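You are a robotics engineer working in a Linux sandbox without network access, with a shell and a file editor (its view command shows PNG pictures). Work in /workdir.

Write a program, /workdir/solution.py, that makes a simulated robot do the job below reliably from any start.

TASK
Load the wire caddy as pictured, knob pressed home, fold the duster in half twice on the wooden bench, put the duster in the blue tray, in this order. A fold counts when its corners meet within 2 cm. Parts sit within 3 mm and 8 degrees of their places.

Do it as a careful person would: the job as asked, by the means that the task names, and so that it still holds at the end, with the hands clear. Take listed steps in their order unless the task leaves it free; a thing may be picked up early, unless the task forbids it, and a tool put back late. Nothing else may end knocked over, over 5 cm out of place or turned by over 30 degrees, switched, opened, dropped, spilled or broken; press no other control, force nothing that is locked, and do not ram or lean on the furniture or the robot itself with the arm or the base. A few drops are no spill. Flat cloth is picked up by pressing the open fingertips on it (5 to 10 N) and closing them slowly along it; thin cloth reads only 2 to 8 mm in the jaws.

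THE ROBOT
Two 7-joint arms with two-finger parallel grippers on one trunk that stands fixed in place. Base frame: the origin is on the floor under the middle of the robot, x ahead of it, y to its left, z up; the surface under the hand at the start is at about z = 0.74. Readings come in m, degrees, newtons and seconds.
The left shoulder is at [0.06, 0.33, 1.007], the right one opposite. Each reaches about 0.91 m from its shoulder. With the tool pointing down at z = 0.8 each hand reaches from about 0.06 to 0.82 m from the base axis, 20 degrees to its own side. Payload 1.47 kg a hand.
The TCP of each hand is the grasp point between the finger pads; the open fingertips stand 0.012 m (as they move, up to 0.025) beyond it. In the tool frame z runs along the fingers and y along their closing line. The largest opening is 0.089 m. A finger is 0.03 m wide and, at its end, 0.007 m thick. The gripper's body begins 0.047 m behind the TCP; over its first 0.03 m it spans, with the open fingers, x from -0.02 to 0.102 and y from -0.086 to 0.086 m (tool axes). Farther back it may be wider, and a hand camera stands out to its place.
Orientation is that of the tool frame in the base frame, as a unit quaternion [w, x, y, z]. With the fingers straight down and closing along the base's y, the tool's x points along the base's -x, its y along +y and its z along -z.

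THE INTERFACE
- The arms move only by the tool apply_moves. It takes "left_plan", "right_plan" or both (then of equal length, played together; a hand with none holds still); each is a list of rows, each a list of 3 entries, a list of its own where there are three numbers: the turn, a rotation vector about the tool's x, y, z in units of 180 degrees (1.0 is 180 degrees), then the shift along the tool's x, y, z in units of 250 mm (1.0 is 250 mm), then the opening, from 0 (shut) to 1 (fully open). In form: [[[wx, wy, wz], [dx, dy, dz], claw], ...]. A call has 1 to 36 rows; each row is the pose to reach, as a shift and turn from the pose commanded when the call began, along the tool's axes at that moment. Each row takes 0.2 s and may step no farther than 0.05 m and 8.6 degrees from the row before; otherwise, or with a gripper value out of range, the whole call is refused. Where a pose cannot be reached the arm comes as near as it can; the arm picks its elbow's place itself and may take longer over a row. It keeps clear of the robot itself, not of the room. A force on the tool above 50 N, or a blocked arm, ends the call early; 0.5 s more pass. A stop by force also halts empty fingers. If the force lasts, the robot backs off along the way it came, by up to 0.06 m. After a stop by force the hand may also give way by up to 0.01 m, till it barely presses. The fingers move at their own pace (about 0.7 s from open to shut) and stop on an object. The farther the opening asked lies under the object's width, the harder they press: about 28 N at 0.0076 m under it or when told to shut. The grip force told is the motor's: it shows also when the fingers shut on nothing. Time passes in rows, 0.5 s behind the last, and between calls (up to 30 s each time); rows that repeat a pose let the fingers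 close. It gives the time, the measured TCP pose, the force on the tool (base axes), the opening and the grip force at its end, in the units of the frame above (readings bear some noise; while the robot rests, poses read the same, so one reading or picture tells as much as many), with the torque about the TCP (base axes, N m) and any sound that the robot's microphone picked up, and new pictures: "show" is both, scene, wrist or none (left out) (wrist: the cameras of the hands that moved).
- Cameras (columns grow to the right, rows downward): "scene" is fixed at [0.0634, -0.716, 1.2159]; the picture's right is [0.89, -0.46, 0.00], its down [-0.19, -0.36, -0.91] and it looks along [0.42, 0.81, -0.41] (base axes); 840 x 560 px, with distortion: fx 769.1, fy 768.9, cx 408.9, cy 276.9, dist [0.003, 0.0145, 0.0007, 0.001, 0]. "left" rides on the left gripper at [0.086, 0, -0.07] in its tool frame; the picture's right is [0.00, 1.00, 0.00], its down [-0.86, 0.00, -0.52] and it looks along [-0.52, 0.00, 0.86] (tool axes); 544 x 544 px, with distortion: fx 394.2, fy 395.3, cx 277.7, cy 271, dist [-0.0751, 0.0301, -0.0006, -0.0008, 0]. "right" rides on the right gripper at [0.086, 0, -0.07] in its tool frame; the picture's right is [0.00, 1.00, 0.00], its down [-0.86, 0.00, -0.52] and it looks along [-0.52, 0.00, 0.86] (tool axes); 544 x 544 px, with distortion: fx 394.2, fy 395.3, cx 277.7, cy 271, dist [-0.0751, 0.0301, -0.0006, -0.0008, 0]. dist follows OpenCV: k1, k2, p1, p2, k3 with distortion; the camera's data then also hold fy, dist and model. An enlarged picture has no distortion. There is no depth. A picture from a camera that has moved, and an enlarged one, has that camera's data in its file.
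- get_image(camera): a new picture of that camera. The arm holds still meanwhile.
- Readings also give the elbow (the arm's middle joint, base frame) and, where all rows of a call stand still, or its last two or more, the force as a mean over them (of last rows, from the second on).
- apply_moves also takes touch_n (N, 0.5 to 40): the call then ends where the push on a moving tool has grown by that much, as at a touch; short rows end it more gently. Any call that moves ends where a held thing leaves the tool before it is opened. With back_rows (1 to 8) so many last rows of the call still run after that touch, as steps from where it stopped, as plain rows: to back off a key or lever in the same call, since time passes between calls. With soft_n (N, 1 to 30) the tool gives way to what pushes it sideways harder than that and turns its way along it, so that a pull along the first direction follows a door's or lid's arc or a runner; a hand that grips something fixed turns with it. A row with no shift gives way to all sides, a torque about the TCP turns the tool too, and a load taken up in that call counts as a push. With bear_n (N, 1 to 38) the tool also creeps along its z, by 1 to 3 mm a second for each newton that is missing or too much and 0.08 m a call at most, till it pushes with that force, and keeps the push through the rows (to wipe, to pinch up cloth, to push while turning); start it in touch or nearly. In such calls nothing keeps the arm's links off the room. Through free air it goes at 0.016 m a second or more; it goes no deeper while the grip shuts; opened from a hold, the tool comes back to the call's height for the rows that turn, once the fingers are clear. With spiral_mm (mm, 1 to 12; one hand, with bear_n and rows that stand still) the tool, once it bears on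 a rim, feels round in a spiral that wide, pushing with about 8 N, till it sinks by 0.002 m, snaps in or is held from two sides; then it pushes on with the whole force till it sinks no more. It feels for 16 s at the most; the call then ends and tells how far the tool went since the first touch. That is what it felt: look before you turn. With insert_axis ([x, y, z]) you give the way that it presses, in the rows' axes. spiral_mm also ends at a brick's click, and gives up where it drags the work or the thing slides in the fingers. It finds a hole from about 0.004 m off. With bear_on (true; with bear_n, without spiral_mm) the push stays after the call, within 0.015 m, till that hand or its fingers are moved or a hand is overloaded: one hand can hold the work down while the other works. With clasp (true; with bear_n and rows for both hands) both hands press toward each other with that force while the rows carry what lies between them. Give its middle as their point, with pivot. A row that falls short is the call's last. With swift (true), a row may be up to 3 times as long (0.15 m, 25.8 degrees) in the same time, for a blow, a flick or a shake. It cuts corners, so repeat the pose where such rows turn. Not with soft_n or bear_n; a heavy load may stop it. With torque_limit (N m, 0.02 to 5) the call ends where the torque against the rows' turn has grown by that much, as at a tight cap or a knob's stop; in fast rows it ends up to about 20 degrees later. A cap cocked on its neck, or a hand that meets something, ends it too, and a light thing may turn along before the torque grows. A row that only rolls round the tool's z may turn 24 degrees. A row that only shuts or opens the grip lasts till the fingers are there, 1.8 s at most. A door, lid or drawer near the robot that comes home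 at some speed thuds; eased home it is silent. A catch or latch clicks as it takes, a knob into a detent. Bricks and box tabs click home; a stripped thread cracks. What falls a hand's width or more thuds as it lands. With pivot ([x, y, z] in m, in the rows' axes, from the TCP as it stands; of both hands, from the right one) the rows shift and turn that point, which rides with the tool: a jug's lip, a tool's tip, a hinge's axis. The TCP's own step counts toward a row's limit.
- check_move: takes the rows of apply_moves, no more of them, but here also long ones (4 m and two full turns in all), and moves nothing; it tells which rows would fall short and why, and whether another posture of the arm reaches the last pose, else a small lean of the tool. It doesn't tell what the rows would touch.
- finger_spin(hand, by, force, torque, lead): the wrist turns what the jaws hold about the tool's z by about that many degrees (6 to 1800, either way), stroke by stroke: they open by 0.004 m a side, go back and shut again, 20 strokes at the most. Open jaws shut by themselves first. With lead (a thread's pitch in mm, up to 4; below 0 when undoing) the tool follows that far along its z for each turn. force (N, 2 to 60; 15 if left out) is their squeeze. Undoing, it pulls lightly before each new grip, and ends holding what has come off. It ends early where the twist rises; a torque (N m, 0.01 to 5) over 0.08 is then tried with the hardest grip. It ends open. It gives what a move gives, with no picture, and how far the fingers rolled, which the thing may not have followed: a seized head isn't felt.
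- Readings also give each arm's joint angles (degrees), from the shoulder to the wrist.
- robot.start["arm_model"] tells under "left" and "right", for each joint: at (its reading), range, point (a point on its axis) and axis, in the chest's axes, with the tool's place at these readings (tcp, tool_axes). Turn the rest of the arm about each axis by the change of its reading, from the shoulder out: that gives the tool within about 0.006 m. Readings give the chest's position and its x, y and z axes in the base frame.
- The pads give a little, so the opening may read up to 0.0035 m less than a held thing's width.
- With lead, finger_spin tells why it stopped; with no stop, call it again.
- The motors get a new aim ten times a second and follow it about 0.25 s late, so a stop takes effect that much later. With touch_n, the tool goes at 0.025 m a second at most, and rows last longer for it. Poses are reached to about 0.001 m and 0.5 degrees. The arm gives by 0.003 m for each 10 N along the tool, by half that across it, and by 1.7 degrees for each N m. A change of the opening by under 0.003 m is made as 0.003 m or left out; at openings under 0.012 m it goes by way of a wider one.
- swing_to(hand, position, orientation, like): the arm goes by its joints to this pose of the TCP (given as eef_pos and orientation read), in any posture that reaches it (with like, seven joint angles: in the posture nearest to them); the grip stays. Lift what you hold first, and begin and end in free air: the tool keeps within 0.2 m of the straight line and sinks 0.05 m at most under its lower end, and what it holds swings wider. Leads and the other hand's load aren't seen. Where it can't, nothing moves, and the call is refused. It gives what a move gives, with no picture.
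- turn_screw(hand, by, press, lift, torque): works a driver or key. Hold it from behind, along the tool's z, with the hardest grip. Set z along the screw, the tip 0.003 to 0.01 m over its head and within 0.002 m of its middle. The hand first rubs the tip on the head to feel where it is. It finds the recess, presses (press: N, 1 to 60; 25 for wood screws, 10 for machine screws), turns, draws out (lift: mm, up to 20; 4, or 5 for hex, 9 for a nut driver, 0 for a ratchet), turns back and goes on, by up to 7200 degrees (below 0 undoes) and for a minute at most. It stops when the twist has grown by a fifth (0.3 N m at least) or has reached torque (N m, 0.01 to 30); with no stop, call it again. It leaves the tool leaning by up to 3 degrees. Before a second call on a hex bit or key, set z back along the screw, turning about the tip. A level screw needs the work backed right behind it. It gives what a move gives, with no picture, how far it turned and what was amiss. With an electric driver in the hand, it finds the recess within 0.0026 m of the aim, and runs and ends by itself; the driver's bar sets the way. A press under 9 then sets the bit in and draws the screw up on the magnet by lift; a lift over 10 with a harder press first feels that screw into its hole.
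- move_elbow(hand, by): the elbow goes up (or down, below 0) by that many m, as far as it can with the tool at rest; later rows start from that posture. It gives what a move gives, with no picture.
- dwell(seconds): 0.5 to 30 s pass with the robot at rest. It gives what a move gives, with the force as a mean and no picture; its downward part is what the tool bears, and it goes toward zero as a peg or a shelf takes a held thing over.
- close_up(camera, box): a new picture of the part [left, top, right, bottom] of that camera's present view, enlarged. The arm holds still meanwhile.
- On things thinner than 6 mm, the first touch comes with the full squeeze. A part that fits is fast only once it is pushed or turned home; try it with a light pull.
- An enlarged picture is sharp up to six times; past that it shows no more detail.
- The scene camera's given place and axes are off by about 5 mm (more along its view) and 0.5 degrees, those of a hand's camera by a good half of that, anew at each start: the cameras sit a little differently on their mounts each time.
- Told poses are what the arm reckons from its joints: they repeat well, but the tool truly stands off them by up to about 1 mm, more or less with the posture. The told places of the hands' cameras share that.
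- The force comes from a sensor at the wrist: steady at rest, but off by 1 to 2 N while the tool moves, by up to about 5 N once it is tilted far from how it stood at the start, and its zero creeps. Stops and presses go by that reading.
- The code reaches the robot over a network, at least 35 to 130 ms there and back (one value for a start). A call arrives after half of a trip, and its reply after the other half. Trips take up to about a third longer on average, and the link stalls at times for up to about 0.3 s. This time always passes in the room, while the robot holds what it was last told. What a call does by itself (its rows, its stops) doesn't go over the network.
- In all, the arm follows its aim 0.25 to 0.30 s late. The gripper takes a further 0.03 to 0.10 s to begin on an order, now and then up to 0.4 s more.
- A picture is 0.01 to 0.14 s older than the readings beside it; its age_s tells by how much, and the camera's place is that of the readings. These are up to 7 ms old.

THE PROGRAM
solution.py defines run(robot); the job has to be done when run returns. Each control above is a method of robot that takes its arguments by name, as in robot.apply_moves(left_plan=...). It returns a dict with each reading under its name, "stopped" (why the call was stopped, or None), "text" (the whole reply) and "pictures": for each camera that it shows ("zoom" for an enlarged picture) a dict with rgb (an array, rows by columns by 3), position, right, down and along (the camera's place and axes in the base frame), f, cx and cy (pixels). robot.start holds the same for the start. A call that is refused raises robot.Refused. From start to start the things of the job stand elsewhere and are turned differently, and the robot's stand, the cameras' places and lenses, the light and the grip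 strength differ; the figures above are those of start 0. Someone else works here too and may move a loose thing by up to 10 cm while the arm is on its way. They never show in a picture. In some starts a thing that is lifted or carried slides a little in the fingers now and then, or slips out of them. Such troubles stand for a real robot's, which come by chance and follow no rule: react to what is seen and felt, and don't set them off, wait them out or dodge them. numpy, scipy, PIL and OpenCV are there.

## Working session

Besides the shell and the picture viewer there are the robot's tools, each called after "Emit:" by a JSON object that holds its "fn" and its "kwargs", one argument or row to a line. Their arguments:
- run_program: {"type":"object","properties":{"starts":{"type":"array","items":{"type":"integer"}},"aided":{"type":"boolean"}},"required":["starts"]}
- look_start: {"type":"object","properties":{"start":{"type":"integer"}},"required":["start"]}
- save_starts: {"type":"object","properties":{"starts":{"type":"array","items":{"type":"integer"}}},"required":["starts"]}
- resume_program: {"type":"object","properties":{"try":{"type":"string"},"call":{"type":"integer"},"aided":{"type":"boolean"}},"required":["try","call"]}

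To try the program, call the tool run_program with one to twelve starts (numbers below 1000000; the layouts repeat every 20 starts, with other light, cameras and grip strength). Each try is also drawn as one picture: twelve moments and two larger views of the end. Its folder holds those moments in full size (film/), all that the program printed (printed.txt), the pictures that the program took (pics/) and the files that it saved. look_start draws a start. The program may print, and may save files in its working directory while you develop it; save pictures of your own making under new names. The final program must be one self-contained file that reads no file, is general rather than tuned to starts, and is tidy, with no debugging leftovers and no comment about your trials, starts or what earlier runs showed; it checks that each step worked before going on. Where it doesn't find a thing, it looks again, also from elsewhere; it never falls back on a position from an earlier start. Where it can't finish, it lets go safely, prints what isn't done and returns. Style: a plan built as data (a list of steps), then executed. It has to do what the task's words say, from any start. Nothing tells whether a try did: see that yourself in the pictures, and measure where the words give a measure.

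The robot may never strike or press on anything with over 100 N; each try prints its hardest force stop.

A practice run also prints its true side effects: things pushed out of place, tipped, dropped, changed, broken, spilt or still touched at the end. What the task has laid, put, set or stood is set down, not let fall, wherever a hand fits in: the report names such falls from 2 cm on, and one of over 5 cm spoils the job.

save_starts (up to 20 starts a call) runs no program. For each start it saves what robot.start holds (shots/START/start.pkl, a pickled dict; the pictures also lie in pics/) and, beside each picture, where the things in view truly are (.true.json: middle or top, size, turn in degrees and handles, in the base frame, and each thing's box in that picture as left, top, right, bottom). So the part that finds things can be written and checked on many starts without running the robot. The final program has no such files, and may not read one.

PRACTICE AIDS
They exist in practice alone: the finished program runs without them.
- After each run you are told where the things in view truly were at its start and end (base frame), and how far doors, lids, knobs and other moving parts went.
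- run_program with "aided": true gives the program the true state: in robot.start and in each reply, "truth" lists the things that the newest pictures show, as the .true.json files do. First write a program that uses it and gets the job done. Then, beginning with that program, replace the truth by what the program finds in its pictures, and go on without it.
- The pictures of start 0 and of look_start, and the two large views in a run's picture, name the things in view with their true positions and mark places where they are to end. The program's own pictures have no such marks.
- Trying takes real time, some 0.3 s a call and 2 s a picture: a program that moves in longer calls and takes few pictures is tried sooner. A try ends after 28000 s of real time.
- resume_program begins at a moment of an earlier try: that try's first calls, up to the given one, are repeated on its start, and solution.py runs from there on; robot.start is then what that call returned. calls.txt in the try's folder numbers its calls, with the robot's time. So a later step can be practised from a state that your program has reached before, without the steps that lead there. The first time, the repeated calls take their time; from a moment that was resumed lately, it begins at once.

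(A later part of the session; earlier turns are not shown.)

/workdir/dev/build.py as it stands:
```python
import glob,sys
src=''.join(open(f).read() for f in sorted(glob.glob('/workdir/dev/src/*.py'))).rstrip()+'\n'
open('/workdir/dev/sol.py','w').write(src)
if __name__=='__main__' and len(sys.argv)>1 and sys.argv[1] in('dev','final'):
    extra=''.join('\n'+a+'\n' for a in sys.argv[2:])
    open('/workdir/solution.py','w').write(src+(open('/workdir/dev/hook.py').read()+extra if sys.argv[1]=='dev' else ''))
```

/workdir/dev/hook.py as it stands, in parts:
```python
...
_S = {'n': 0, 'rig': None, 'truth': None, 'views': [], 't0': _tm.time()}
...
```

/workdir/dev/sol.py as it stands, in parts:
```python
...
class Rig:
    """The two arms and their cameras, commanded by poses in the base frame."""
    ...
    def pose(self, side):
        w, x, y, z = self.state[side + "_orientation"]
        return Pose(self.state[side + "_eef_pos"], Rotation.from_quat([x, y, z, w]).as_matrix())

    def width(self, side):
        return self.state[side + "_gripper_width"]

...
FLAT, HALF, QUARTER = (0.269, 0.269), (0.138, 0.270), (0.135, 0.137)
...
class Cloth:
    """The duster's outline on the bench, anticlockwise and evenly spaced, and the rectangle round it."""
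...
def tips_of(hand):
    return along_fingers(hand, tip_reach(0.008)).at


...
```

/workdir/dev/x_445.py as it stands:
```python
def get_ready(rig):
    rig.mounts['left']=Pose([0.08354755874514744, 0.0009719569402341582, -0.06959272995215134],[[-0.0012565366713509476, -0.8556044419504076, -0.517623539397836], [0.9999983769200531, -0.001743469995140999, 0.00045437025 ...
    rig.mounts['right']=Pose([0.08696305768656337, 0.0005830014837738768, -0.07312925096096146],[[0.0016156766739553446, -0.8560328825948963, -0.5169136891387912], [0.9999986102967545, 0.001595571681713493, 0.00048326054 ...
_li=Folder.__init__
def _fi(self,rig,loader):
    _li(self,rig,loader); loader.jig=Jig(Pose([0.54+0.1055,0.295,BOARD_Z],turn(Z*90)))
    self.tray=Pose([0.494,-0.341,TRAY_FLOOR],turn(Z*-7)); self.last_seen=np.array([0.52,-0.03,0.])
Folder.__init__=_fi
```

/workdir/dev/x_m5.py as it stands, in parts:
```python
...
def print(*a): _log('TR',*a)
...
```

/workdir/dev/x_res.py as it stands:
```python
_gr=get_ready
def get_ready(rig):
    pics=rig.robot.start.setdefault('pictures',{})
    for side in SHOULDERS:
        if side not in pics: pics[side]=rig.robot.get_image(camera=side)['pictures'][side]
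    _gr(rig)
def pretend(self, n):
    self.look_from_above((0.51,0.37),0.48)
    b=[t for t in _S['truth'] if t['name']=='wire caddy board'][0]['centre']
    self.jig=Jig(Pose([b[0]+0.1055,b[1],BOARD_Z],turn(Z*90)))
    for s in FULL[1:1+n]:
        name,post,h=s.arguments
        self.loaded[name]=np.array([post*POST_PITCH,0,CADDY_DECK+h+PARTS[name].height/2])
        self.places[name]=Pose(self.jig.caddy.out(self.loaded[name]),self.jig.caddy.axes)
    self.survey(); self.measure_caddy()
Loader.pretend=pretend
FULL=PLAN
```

View /tmp/mo.png

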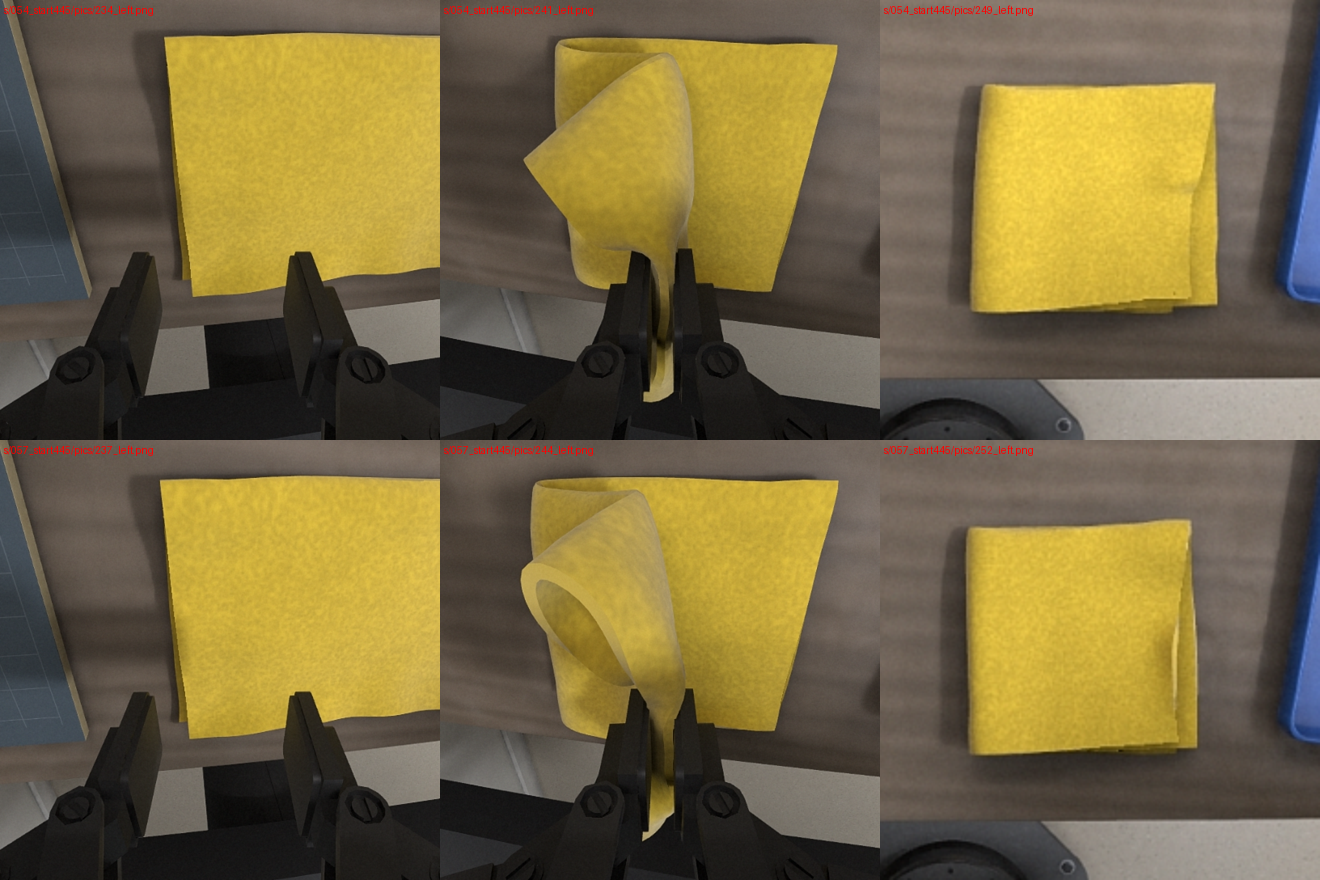

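```bash
cd /workdir && cat > dev/y4.py <<'EOF'
import glob,re,numpy as np,os,collections
rows=[]
for f in sorted(glob.glob('/workdir/runs/0[345]*/log.txt')):
    run=f.split('/')[-2]
    if int(run[:3])<36: continue
    L=open(f).read().split('\n'); k=0; wait=False
    for i,l in enumerate(L):
        if 'scoop -> None' in l: last='scoop'
        if 'pinch -> None' in l: last='pinch'
        if 'fold_over -> None' in l and last=='scoop': wait=True; k+=1; c=None
        if wait and 'TRUE' in l: c=np.array(eval(re.search(r'\[\[.*\]\]',l).group(0)))
        if wait and 'see 3' in l and c is not None:
            wait=False; o=np.argsort(c[:,2]); d=c[o][:,:2]-c[o[0],:2]
            sides=[float(x) for x in re.search(r'sides \[(.*?)\]',l).group(1).split()]
            spread=max(np.linalg.norm(a-b) for a in d for b in d)
            rows.append((run,k,''.join(map(str,o)),-d[1:,1],d[1:,0],sides[3],sides[2],spread))
g=collections.defaultdict(list)
for r in rows: g[r[2]].append(r)
for o,rs in g.items():
    U=np.array([r[3] for r in rs]); print('order',o,'n',len(rs),'u mean',U.mean(0).round(1),'sd',U.std(0).round(1),'spread',np.round(np.percentile([r[7] for r in rs],[10,50,90,100]),1))
    for r in rs:
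        if len(rs)<15 or r[7]>17.5: print('    ',*r[:2],r[3],r[4],'near',r[5],'far',r[6],'spread %.1f'%r[7])
rs=max(g.values(),key=len); a=np.array([(r[5],r[3][1]) for r in rs if r[7]<30]); print(np.polyfit(a[:,0],a[:,1],1),np.corrcoef(a.T)[0,1])
for s in np.unique(a[:,0]): print(s,a[a[:,0]==s,1].astype(int).tolist())
EOF
python3 dev/y4.py; grep -h "^SECOND_FOLD" runs/03[6-9]*/solution.py runs/04*/solution.py | sort | uniq -c
```

```text
order 1230 n 44 u mean [-1.8  4.1 -6.9] sd [2.7 5.1 5.8] spread [ 9.8 11.9 15.1 27.1]
     040_start268 1 [-3 24 14] [-7 -5 -5] near 144.0 far 141.0 spread 27.1
     040_start269 1 [-3 23 11] [-7 -6 -7] near 146.0 far 141.0 spread 26.0
     042_start297 1 [ -5  -2 -15] [ -8 -10 -11] near 137.0 far 132.0 spread 18.6
order 0321 n 2 u mean [  1.5   3.  -12. ] sd [2.5 2.  8. ] spread [15.6 20.5 25.4 26.6]
     036_start227 1 [ 4  1 -4] [12  5  0] near 137.0 far 134.0 spread 14.4
     040_start262 1 [ -1   5 -20] [10 17  8] near 145.0 far 138.0 spread 26.6
order 2301 n 4 u mean [ -4.2   3.8 -10.5] sd [0.8 1.3 3. ] spread [17.  18.8 21.  21.4]
     040_start263 1 [-3  5 -6] [ 9 16  5] near 141.0 far 135.0 spread 16.8
     040_start265 1 [ -5   2 -14] [12 15  3] near 141.0 far 136.0 spread 20.0
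     040_start268 2 [ -5   3 -10] [ 9 17  5] near 141.0 far 138.0 spread 17.7
     041_start287 2 [ -4   5 -12] [ 2 15  2] near 143.0 far 135.0 spread 21.4
order 1320 n 1 u mean [25. -1. 18.] sd [0. 0. 0.] spread [26.5 26.5 26.5 26.5]
     040_start264 1 [25 -1 18] [ 1 -4 -4] near 144.0 far 144.0 spread 26.5
order 3210 n 2 u mean [ -5.5   5.5 -12.5] sd [4.5 0.5 3.5] spread [16.2 18.7 21.2 21.8]
     040_start267 1 [-10   5 -16] [-7  1 -5] near 143.0 far 134.0 spread 21.8
     041_start287 1 [-1  6 -9] [3 8 4] near 144.0 far 135.0 spread 15.5
order 0123 n 1 u mean [ -3.  -4. -20.] sd [0. 0. 0.] spread [21.2 21.2 21.2 21.2]
     040_start269 2 [ -3  -4 -20] [-3 -2  7] near 139.0 far 140.0 spread 21.2
[   2.34950338 -322.07082194] 0.8663597600306634
136.0 [0, -1]
137.0 [2, 0, 1, 2, 1, 3, 1, 1, -2, 1, 0]
138.0 [4, -1, 4, 1]
139.0 [5, 5, 3, 6, 2, 4, 0, 3, 5, 4, 3, 3, 3, 2, 2]
140.0 [7, 14, 6, 3, 4, 8, 8]
141.0 [8, 5, 5]
144.0 [24]
146.0 [23]
     93 SECOND_FOLD = Fold(layers=2, insets={"left": 0.0}, overhang=0.042, slack=0.0)
```

```bash
cd /workdir && tail -5 runs/040_start268/solution.py | cut -c1-200; for s in 268 269 264; do echo == $s; sed -n '/duster folded twice/,/see 3/p' runs/040_start$s/log.txt | head -22 | grep -E "fg|mv l|edge_shift|TRUE|see" | tail -11 | cut -c1-150; done
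```

```text
    if fold.layers==2 and not _T['n'] and _T['k']=='over':
        _T['n']=1; fold=fold._replace(overhang=fold.overhang-0.018)
    return _fo(self,cloth,way,fold)
Folder.fold_over=fo
PLAN=PLAN[:1]+[Step('vary','folder','vary',(),1),PLAN[10]._replace(title='spread first'),Step('mess','folder','mess',(),2)]+PLAN[10:]
== 268
 109.3    mv l <391.0 229.9 826.2 y180 l-7.0,0.0> F[0.2, -0.8, 0.0] w48.3 J44,-11,-32  
 109.3   V28 left TRUE [[336, 242, 746], [342, -23, 746], [334, -19, 751], [337, 234, 751]] 0.5 0.76
 110.9    mv l <391.1 229.0 792.5 y180 l-7.5,0.0> F[-0.1, -0.9, -0.2] w48.3 J47,-4,-33  
 112.7    mv l <390.3 230.1 767.2 y180 l-7.1,0.1> F[-0.6, -0.5, 1.6] w48.7 J49,2,-33 {'touch_n': 12} 
 114.0    fg l <390.0 230.5 766.2 y180 l-6.9,0.1> F[-3.9, 1.0, 10.2] w49.6 J49,2,-33 {'bear_n': 7} 
 123.0    fg l <391.1 218.5 766.4 y179 l-28.0,0.1> F[-0.2, 1.0, 5.2] w8.0 J40,5,-31  
 126.2    mv l <389.6 24.5 839.3 y179 l9.3,-0.2> F[0.0, -0.3, -0.3] w7.6 J48,11,-3  
 126.2   V31 left TRUE [[344, 50, 823], [342, -23, 745], [334, -20, 751], [336, 26, 839]] 0.23 0.842
 126.2 edge_shift [0.3901, -0.0247, 0.0] 0.001
 129.2    mv l <390.3 -11.3 786.1 y180 l21.9,-0.2> F[0.5, -0.4, 1.2] w7.1 J56,28,-5  
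 130.9    fg l <390.4 -10.8 785.8 y180 l21.9,0.2> F[0.2, 0.5, -0.3] w36.3 J56,28,-5  
== 269
 106.0   V18 left TRUE [[337, 102, 746], [341, -165, 746], [333, -161, 753], [338, 94, 751]] 0.5 0.761
 107.3    mv l <391.9 89.8 791.9 y179 l-7.3,0.1> F[-0.5, -0.1, -0.1] w49.0 J12,6,21  
 109.1    mv l <392.5 90.5 767.0 y179 l-7.3,0.1> F[-0.2, -0.2, 1.1] w49.3 J13,10,20 {'touch_n': 12} 
 110.5    fg l <392.4 90.2 766.1 y179 l-6.9,0.2> F[-2.5, 0.7, 6.6] w49.3 J13,11,20 {'bear_n': 7} 
 119.6    fg l <393.3 80.2 767.0 y179 l-28.2,0.0> F[-0.1, 4.1, 7.1] w10.1 J-16,15,48  
 122.8    mv l <389.2 -117.9 836.8 y179 l9.5,0.1> F[-0.1, -0.8, -0.2] w10.1 J30,34,30  
 122.8   V19 left TRUE [[342, -89, 824], [340, -163, 746], [332, -160, 752], [339, -99, 831]] 0.24 0.833
 122.8 edge_shift [0.3902, -0.1663, 0.0] -0.0005
 125.4    mv l <390.0 -151.1 785.7 y179 l22.0,-0.5> F[-0.1, -0.4, 0.6] w10.1 J44,52,24  
 127.0    fg l <390.0 -150.9 785.5 y179 l22.0,-0.5> F[-0.1, -0.4, 0.1] w36.0 J44,52,24  
 129.3    mv l <390.1 -169.5 899.7 y179 l22.0,-0.5> F[0.1, -0.2, -0.2] w36.0 J49,50,23  
== 264
 106.8   V22 left TRUE [[336, 149, 746], [338, -117, 746], [334, -116, 752], [341, 138, 751]] 0.5 0.763
 108.1    mv l <390.9 135.9 791.2 y180 l-7.5,0.3> F[0.1, -0.3, 0.1] w48.4 J20,2,8  
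 109.7    mv l <392.6 135.4 767.6 y180 l-7.1,-0.2> F[0.0, -0.6, 0.6] w48.4 J20,6,8 {'touch_n': 12} 
 110.9    fg l <392.8 135.8 766.0 y180 l-7.0,-0.2> F[-2.1, 0.7, 7.6] w48.8 J20,7,8 {'bear_n': 7} 
 119.9    fg l <393.6 125.8 766.1 y-180 l-27.9,-0.1> F[0.2, 3.4, 7.8] w8.0 J5,8,20  
 123.2    mv l <390.8 -71.2 838.5 y-180 l9.2,-0.2> F[-0.1, -0.1, 0.0] w7.2 J31,25,24  
 123.2   V23 left TRUE [[342, -48, 833], [338, -116, 746], [334, -115, 752], [338, -69, 841]] 0.24 0.842
 123.2 edge_shift [0.3927, -0.1201, 0.0] -0.002
 125.8    mv l <392.6 -103.2 786.5 y-180 l22.3,-0.2> F[0.4, -0.3, 2.9] w7.2 J42,43,19  
 127.4    fg l <392.4 -103.3 785.2 y-180 l22.0,0.2> F[-0.1, -0.1, 0.0] w36.4 J42,43,19  
 129.7    mv l <391.9 -122.4 900.0 y-180 l22.0,0.2> F[0.3, -0.2, -0.3] w36.4 J45,39,20  
```

```bash
cd /workdir/dev && cat > x_ov3.py <<'EOF'
_ap=Rig.apply
def _a(self,plans,options):
    _ap(self,plans,options)
    if self.width('left')<0.012: print('  tips',np.round(tips_of(self.pose('left'))*1000,1),'w%.1f'%(self.width('left')*1000))
Rig.apply=_a
_ib=Cloth.is_block
def _b(self,size,*a):
    if size==QUARTER:
        d=[t for t in _S['truth'] if t['name']=='duster'][0]; c=np.array(d['own_corners'])*1000; o=np.argsort(c[:,2])
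        print('RESULT u',np.round(c[o[0],1]-c[o[1:],1]),'v',np.round(c[o[1:],0]-c[o[0],0]),'sides',np.round(self.sides().ravel()*1000))
    return _ib(self,size,*a)
Cloth.is_block=_b
PLAN=[PLAN[12]._replace(attempts=1)]
EOF
python3 build.py dev "$(cat x_445.py)" "$(cat x_ov3.py)" "TWO_LAYERS=TWO_LAYERS._replace(bite=0.042)"
```

```text
(no output)
```

Emit:
{"fn": "resume_program", "kwargs": {
  "try": "054_start445",
  "call": 194,
  "aided": true
}}

```text
start 445: the program ran to its end; ended at 406 s after 17 calls; force stops 0; side effects: none; picture: runs/058_start445/film.png
truly, at the start (base frame, m): wire reel middle [0.489, 0.395, 0.763], turned -171.0 degrees; wire reel middle [0.508, 0.211, 0.763], turned -90.0 degrees; wire reel middle [0.404, 0.44, 0.76], turned -73.0 degrees; wire reel middle [0.498, 0.294, 0.763], turned 123.0 degrees; wire reel middle [0.415, 0.181, 0.763], turned -24.0 degrees; wire reel middle [0.409, 0.292, 0.763], turned -76.0 degrees; top bar middle [0.569, 0.317, 0.758], turned -90.0 degrees; knob middle [0.534, 0.151, 0.748], turned -110.0 degrees; duster middle [0.56, 0.001, 0.758], its own corners [[0.5, 0.015, 0.743], [0.542, -0.067, 0.743], [0.653, -0.081, 0.743], [0.581, 0.15, 0.746]], 44% lying open; wooden bench top [0.745, 0.015, 0.74], turned -90.0 degrees; blue tray top [0.494, -0.341, 0.744], turned -97.0 degrees; wire caddy board middle [0.54, 0.295, 0.748], turned -90.0 degrees; wire caddy middle [0.645, 0.295, 0.793], turned -90.0 degrees; red plug middle [0.619, 0.476, 0.746], turned -1.0 degrees; red plug middle [0.661, 0.476, 0.746], turned -179.0 degrees; black plug middle [0.694, 0.476, 0.746], turned -1.0 degrees
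truly, at the end (base frame, m): wire reel middle [0.646, 0.361, 0.775], turned -171.0 degrees; wire reel middle [0.646, 0.295, 0.775], turned -103.0 degrees; wire reel middle [0.646, 0.229, 0.775], turned -73.0 degrees; wire reel middle [0.646, 0.361, 0.799], turned 123.0 degrees; wire reel middle [0.645, 0.295, 0.799], turned -24.0 degrees; wire reel middle [0.646, 0.229, 0.799], turned -76.0 degrees; top bar middle [0.646, 0.295, 0.818], turned -90.0 degrees; knob middle [0.646, 0.295, 0.834], turned -109.0 degrees; duster middle [0.455, -0.106, 0.752], its own corners [[0.394, -0.168, 0.759], [0.394, -0.159, 0.743], [0.39, -0.157, 0.748], [0.394, -0.185, 0.749]], 28% lying open; wooden bench top [0.745, 0.015, 0.74], turned -90.0 degrees; blue tray top [0.494, -0.341, 0.744], turned -97.0 degrees; blue tray middle [0.494, -0.341, 0.752], turned -97.0 degrees
  tips [445.1  64.6 745. ] w10.1
  tips [444.9  64.5 744.7] w8.8
  tips [ 444.7 -101.7  813.1] w8.5
  tips [ 445.2 -126.4  762.1] w8.5
RESULT u [-2. 26.  9.] v [-4.  0.  0.] sides [136. 135. 141. 149.]
Stopped, because the second fold is not even. Not done: duster folded twice.
```

```bash
cd /workdir/dev && python3 build.py dev "$(cat x_445.py)" "$(cat x_ov3.py)" "TWO_LAYERS=TWO_LAYERS._replace(bite=0.036)"
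```

```text
(no output)
```

Emit:
{"fn": "resume_program", "kwargs": {
  "try": "054_start445",
  "call": 194,
  "aided": true
}}

```text
start 445: the program ran to its end; ended at 410 s after 17 calls; force stops 0; side effects: none; picture: runs/059_start445/film.png
truly, at the start (base frame, m): wire reel middle [0.489, 0.395, 0.763], turned -171.0 degrees; wire reel middle [0.508, 0.211, 0.763], turned -90.0 degrees; wire reel middle [0.404, 0.44, 0.76], turned -73.0 degrees; wire reel middle [0.498, 0.294, 0.763], turned 123.0 degrees; wire reel middle [0.415, 0.181, 0.763], turned -24.0 degrees; wire reel middle [0.409, 0.292, 0.763], turned -76.0 degrees; top bar middle [0.569, 0.317, 0.758], turned -90.0 degrees; knob middle [0.534, 0.151, 0.748], turned -110.0 degrees; duster middle [0.56, 0.001, 0.758], its own corners [[0.5, 0.015, 0.743], [0.542, -0.067, 0.743], [0.653, -0.081, 0.743], [0.581, 0.15, 0.746]], 44% lying open; wooden bench top [0.745, 0.015, 0.74], turned -90.0 degrees; blue tray top [0.494, -0.341, 0.744], turned -97.0 degrees; wire caddy board middle [0.54, 0.295, 0.748], turned -90.0 degrees; wire caddy middle [0.645, 0.295, 0.793], turned -90.0 degrees; red plug middle [0.619, 0.476, 0.746], turned -1.0 degrees; red plug middle [0.661, 0.476, 0.746], turned -179.0 degrees; black plug middle [0.694, 0.476, 0.746], turned -1.0 degrees
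truly, at the end (base frame, m): wire reel middle [0.646, 0.361, 0.775], turned -171.0 degrees; wire reel middle [0.646, 0.295, 0.775], turned -103.0 degrees; wire reel middle [0.646, 0.229, 0.775], turned -73.0 degrees; wire reel middle [0.646, 0.361, 0.799], turned 123.0 degrees; wire reel middle [0.645, 0.295, 0.799], turned -24.0 degrees; wire reel middle [0.646, 0.229, 0.799], turned -76.0 degrees; top bar middle [0.646, 0.295, 0.818], turned -90.0 degrees; knob middle [0.646, 0.295, 0.834], turned -109.0 degrees; duster middle [0.456, -0.099, 0.753], its own corners [[0.398, -0.158, 0.762], [0.395, -0.162, 0.744], [0.391, -0.16, 0.748], [0.394, -0.17, 0.758]], 25% lying open; wooden bench top [0.745, 0.015, 0.74], turned -90.0 degrees; blue tray top [0.494, -0.341, 0.744], turned -97.0 degrees; blue tray middle [0.494, -0.341, 0.752], turned -97.0 degrees
  tips [444.9  70.9 745.2] w9.5
  tips [444.5  70.7 744.7] w7.9
  tips [ 443.1 -102.5  813.3] w7.2
  tips [ 445.8 -126.5  763.2] w7.2
RESULT u [-2.  8. -4.] v [-4. -1.  3.] sides [136. 137. 135. 141.]
The caddy is loaded, and the duster lies folded in the tray.
```

```bash
cd /workdir/dev && python3 build.py dev "$(cat x_445.py)" "$(cat x_ov3.py)" "TWO_LAYERS=TWO_LAYERS._replace(bite=0.033)"
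```

```text
(no output)
```

Emit:
{"fn": "resume_program", "kwargs": {
  "try": "054_start445",
  "call": 194,
  "aided": true
}}

```text
start 445: the program ran to its end; ended at 408 s after 17 calls; force stops 0; side effects: none; picture: runs/060_start445/film.png
truly, at the start (base frame, m): wire reel middle [0.489, 0.395, 0.763], turned -171.0 degrees; wire reel middle [0.508, 0.211, 0.763], turned -90.0 degrees; wire reel middle [0.404, 0.44, 0.76], turned -73.0 degrees; wire reel middle [0.498, 0.294, 0.763], turned 123.0 degrees; wire reel middle [0.415, 0.181, 0.763], turned -24.0 degrees; wire reel middle [0.409, 0.292, 0.763], turned -76.0 degrees; top bar middle [0.569, 0.317, 0.758], turned -90.0 degrees; knob middle [0.534, 0.151, 0.748], turned -110.0 degrees; duster middle [0.56, 0.001, 0.758], its own corners [[0.5, 0.015, 0.743], [0.542, -0.067, 0.743], [0.653, -0.081, 0.743], [0.581, 0.15, 0.746]], 44% lying open; wooden bench top [0.745, 0.015, 0.74], turned -90.0 degrees; blue tray top [0.494, -0.341, 0.744], turned -97.0 degrees; wire caddy board middle [0.54, 0.295, 0.748], turned -90.0 degrees; wire caddy middle [0.645, 0.295, 0.793], turned -90.0 degrees; red plug middle [0.619, 0.476, 0.746], turned -1.0 degrees; red plug middle [0.661, 0.476, 0.746], turned -179.0 degrees; black plug middle [0.694, 0.476, 0.746], turned -1.0 degrees
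truly, at the end (base frame, m): wire reel middle [0.646, 0.361, 0.775], turned -171.0 degrees; wire reel middle [0.646, 0.295, 0.775], turned -103.0 degrees; wire reel middle [0.646, 0.229, 0.775], turned -73.0 degrees; wire reel middle [0.646, 0.361, 0.799], turned 123.0 degrees; wire reel middle [0.645, 0.295, 0.799], turned -24.0 degrees; wire reel middle [0.646, 0.229, 0.799], turned -76.0 degrees; top bar middle [0.646, 0.295, 0.818], turned -90.0 degrees; knob middle [0.646, 0.295, 0.834], turned -109.0 degrees; duster middle [0.456, -0.098, 0.753], its own corners [[0.398, -0.156, 0.763], [0.395, -0.16, 0.744], [0.39, -0.158, 0.748], [0.393, -0.168, 0.758]], 25% lying open; wooden bench top [0.745, 0.015, 0.74], turned -90.0 degrees; blue tray top [0.494, -0.341, 0.744], turned -97.0 degrees; blue tray middle [0.494, -0.341, 0.752], turned -97.0 degrees
  tips [444.7  74.1 745. ] w9.5
  tips [444.7  74.4 744.5] w7.6
  tips [ 444.9 -102.1  815. ] w7.2
  tips [ 445.6 -126.   761.8] w7.2
RESULT u [-2.  8. -4.] v [-5. -2.  3.] sides [135. 137. 135. 141.]
The caddy is loaded, and the duster lies folded in the tray.
```

```bash
cd /workdir/dev && python3 build.py dev "$(cat x_445.py)" "$(cat x_ov3.py)" "TWO_LAYERS=TWO_LAYERS._replace(bite=0.030)"
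```

```text
(no output)
```

Emit:
{"fn": "resume_program", "kwargs": {
  "try": "054_start445",
  "call": 194,
  "aided": true
}}

```text
start 445: the program ran to its end; ended at 408 s after 17 calls; force stops 0; side effects: none; picture: runs/061_start445/film.png
truly, at the start (base frame, m): wire reel middle [0.489, 0.395, 0.763], turned -171.0 degrees; wire reel middle [0.508, 0.211, 0.763], turned -90.0 degrees; wire reel middle [0.404, 0.44, 0.76], turned -73.0 degrees; wire reel middle [0.498, 0.294, 0.763], turned 123.0 degrees; wire reel middle [0.415, 0.181, 0.763], turned -24.0 degrees; wire reel middle [0.409, 0.292, 0.763], turned -76.0 degrees; top bar middle [0.569, 0.317, 0.758], turned -90.0 degrees; knob middle [0.534, 0.151, 0.748], turned -110.0 degrees; duster middle [0.56, 0.001, 0.758], its own corners [[0.5, 0.015, 0.743], [0.542, -0.067, 0.743], [0.653, -0.081, 0.743], [0.581, 0.15, 0.746]], 44% lying open; wooden bench top [0.745, 0.015, 0.74], turned -90.0 degrees; blue tray top [0.494, -0.341, 0.744], turned -97.0 degrees; wire caddy board middle [0.54, 0.295, 0.748], turned -90.0 degrees; wire caddy middle [0.645, 0.295, 0.793], turned -90.0 degrees; red plug middle [0.619, 0.476, 0.746], turned -1.0 degrees; red plug middle [0.661, 0.476, 0.746], turned -179.0 degrees; black plug middle [0.694, 0.476, 0.746], turned -1.0 degrees
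truly, at the end (base frame, m): wire reel middle [0.646, 0.361, 0.775], turned -171.0 degrees; wire reel middle [0.646, 0.295, 0.775], turned -103.0 degrees; wire reel middle [0.646, 0.229, 0.775], turned -73.0 degrees; wire reel middle [0.646, 0.361, 0.799], turned 123.0 degrees; wire reel middle [0.645, 0.295, 0.799], turned -24.0 degrees; wire reel middle [0.646, 0.229, 0.799], turned -76.0 degrees; top bar middle [0.646, 0.295, 0.818], turned -90.0 degrees; knob middle [0.646, 0.295, 0.834], turned -109.0 degrees; duster middle [0.456, -0.099, 0.753], its own corners [[0.398, -0.156, 0.762], [0.395, -0.162, 0.744], [0.391, -0.16, 0.749], [0.392, -0.168, 0.758]], 25% lying open; wooden bench top [0.745, 0.015, 0.74], turned -90.0 degrees; blue tray top [0.494, -0.341, 0.744], turned -97.0 degrees; blue tray middle [0.494, -0.341, 0.752], turned -97.0 degrees
  tips [444.1  76.4 744.9] w8.8
  tips [444.1  76.4 744.4] w7.2
  tips [ 443.6 -101.6  814.9] w6.8
  tips [ 444.2 -127.1  761.4] w6.8
RESULT u [-2.  6. -6.] v [-4. -3.  3.] sides [136. 137. 134. 141.]
The caddy is loaded, and the duster lies folded in the tray.
```

```bash
cd /workdir/dev && python3 build.py dev "$(cat x_res.py)" "$(cat x_ov3.py)" "PLAN=[Step('pretend','loader','pretend',(8,),1)]+PLAN" "TWO_LAYERS=TWO_LAYERS._replace(bite=0.035)"
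```

```text
(no output)
```

Emit:
{"fn": "resume_program", "kwargs": {
  "try": "048_start416",
  "call": 168,
  "aided": true
}}

```text
start 416: the program ran to its end; ended at 350 s after 31 calls; force stops 0; side effects: none; picture: runs/062_start416/film.png
truly, at the start (base frame, m): wire reel middle [0.413, 0.399, 0.763], turned 27.0 degrees; wire reel middle [0.408, 0.211, 0.763], turned -90.0 degrees; wire reel middle [0.296, 0.421, 0.763], turned 31.0 degrees; wire reel middle [0.408, 0.295, 0.763], turned -90.0 degrees; wire reel middle [0.299, 0.178, 0.763], turned 180.0 degrees; wire reel middle [0.304, 0.275, 0.763], turned 57.0 degrees; top bar middle [0.469, 0.317, 0.758], turned -90.0 degrees; knob middle [0.469, 0.187, 0.759], turned -90.0 degrees; duster middle [0.46, 0.001, 0.758], its own corners [[0.4, 0.015, 0.743], [0.442, -0.067, 0.743], [0.554, -0.081, 0.743], [0.481, 0.15, 0.746]], 44% lying open; wooden bench top [0.645, 0.015, 0.74], turned -90.0 degrees; blue tray top [0.405, -0.377, 0.744], turned -90.0 degrees; wire caddy leaflet middle [0.717, 0.007, 0.873], turned -91.0 degrees; wire caddy board middle [0.44, 0.295, 0.748], turned -90.0 degrees; red plug middle [0.519, 0.476, 0.746], turned -1.0 degrees; wire caddy middle [0.545, 0.295, 0.793], turned -90.0 degrees; red plug middle [0.561, 0.476, 0.746], turned -179.0 degrees
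truly, at the end (base frame, m): wire reel middle [0.545, 0.361, 0.775], turned -3.0 degrees; wire reel middle [0.545, 0.295, 0.775], turned -26.0 degrees; wire reel middle [0.546, 0.229, 0.775], turned 30.0 degrees; wire reel middle [0.546, 0.36, 0.799], turned -90.0 degrees; wire reel middle [0.545, 0.295, 0.799], turned 180.0 degrees; wire reel middle [0.546, 0.23, 0.799], turned 56.0 degrees; top bar middle [0.546, 0.295, 0.818], turned -90.0 degrees; knob middle [0.546, 0.295, 0.834], turned -89.0 degrees; duster middle [0.35, -0.116, 0.753], its own corners [[0.287, -0.173, 0.763], [0.292, -0.18, 0.745], [0.283, -0.175, 0.749], [0.29, -0.186, 0.757]], 26% lying open; wooden bench top [0.645, 0.015, 0.74], turned -90.0 degrees; blue tray top [0.405, -0.377, 0.744], turned -90.0 degrees; blue tray middle [0.405, -0.377, 0.752], turned -90.0 degrees
  tips [340.8  54.2 743.9] w7.6
  tips [340.8  54.2 743.9] w7.6
  tips [ 341.1 -116.2  814.7] w7.1
  tips [ 341.1 -144.1  762.4] w7.1
RESULT u [-5.  6. -7.] v [-9. -2. -5.] sides [138. 138. 135. 141.]
The caddy is loaded, and the duster lies folded in the tray.
```

```bash
cd /workdir/dev && python3 build.py dev "$(cat x_res.py)" "$(cat x_ov3.py)" "PLAN=[Step('pretend','loader','pretend',(8,),1)]+PLAN" "TWO_LAYERS=TWO_LAYERS._replace(bite=0.032)"
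```

```text
(no output)
```

Emit:
{"fn": "resume_program", "kwargs": {
  "try": "048_start416",
  "call": 168,
  "aided": true
}}

```text
start 416: the program ran to its end; ended at 354 s after 31 calls; force stops 0; side effects: none; picture: runs/063_start416/film.png
truly, at the start (base frame, m): wire reel middle [0.413, 0.399, 0.763], turned 27.0 degrees; wire reel middle [0.408, 0.211, 0.763], turned -90.0 degrees; wire reel middle [0.296, 0.421, 0.763], turned 31.0 degrees; wire reel middle [0.408, 0.295, 0.763], turned -90.0 degrees; wire reel middle [0.299, 0.178, 0.763], turned 180.0 degrees; wire reel middle [0.304, 0.275, 0.763], turned 57.0 degrees; top bar middle [0.469, 0.317, 0.758], turned -90.0 degrees; knob middle [0.469, 0.187, 0.759], turned -90.0 degrees; duster middle [0.46, 0.001, 0.758], its own corners [[0.4, 0.015, 0.743], [0.442, -0.067, 0.743], [0.554, -0.081, 0.743], [0.481, 0.15, 0.746]], 44% lying open; wooden bench top [0.645, 0.015, 0.74], turned -90.0 degrees; blue tray top [0.405, -0.377, 0.744], turned -90.0 degrees; wire caddy leaflet middle [0.717, 0.007, 0.873], turned -91.0 degrees; wire caddy board middle [0.44, 0.295, 0.748], turned -90.0 degrees; red plug middle [0.519, 0.476, 0.746], turned -1.0 degrees; wire caddy middle [0.545, 0.295, 0.793], turned -90.0 degrees; red plug middle [0.561, 0.476, 0.746], turned -179.0 degrees
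truly, at the end (base frame, m): wire reel middle [0.545, 0.361, 0.775], turned -3.0 degrees; wire reel middle [0.545, 0.295, 0.775], turned -26.0 degrees; wire reel middle [0.546, 0.229, 0.775], turned 30.0 degrees; wire reel middle [0.546, 0.36, 0.799], turned -90.0 degrees; wire reel middle [0.545, 0.295, 0.799], turned 180.0 degrees; wire reel middle [0.546, 0.23, 0.799], turned 56.0 degrees; top bar middle [0.546, 0.295, 0.818], turned -90.0 degrees; knob middle [0.546, 0.295, 0.834], turned -89.0 degrees; duster middle [0.349, -0.117, 0.753], its own corners [[0.287, -0.174, 0.764], [0.292, -0.181, 0.745], [0.283, -0.177, 0.749], [0.289, -0.186, 0.757]], 26% lying open; wooden bench top [0.645, 0.015, 0.74], turned -90.0 degrees; blue tray top [0.405, -0.377, 0.744], turned -90.0 degrees; blue tray middle [0.405, -0.377, 0.752], turned -90.0 degrees
  tips [341.4  57.1 743.8] w6.9
  tips [341.1  55.9 744.1] w7.1
  tips [ 339.9 -116.1  813.1] w6.9
  tips [ 340.6 -145.2  762.5] w6.9
RESULT u [-4.  5. -7.] v [-9. -3. -5.] sides [137. 137. 136. 139.]
The caddy is loaded, and the duster lies folded in the tray.
```

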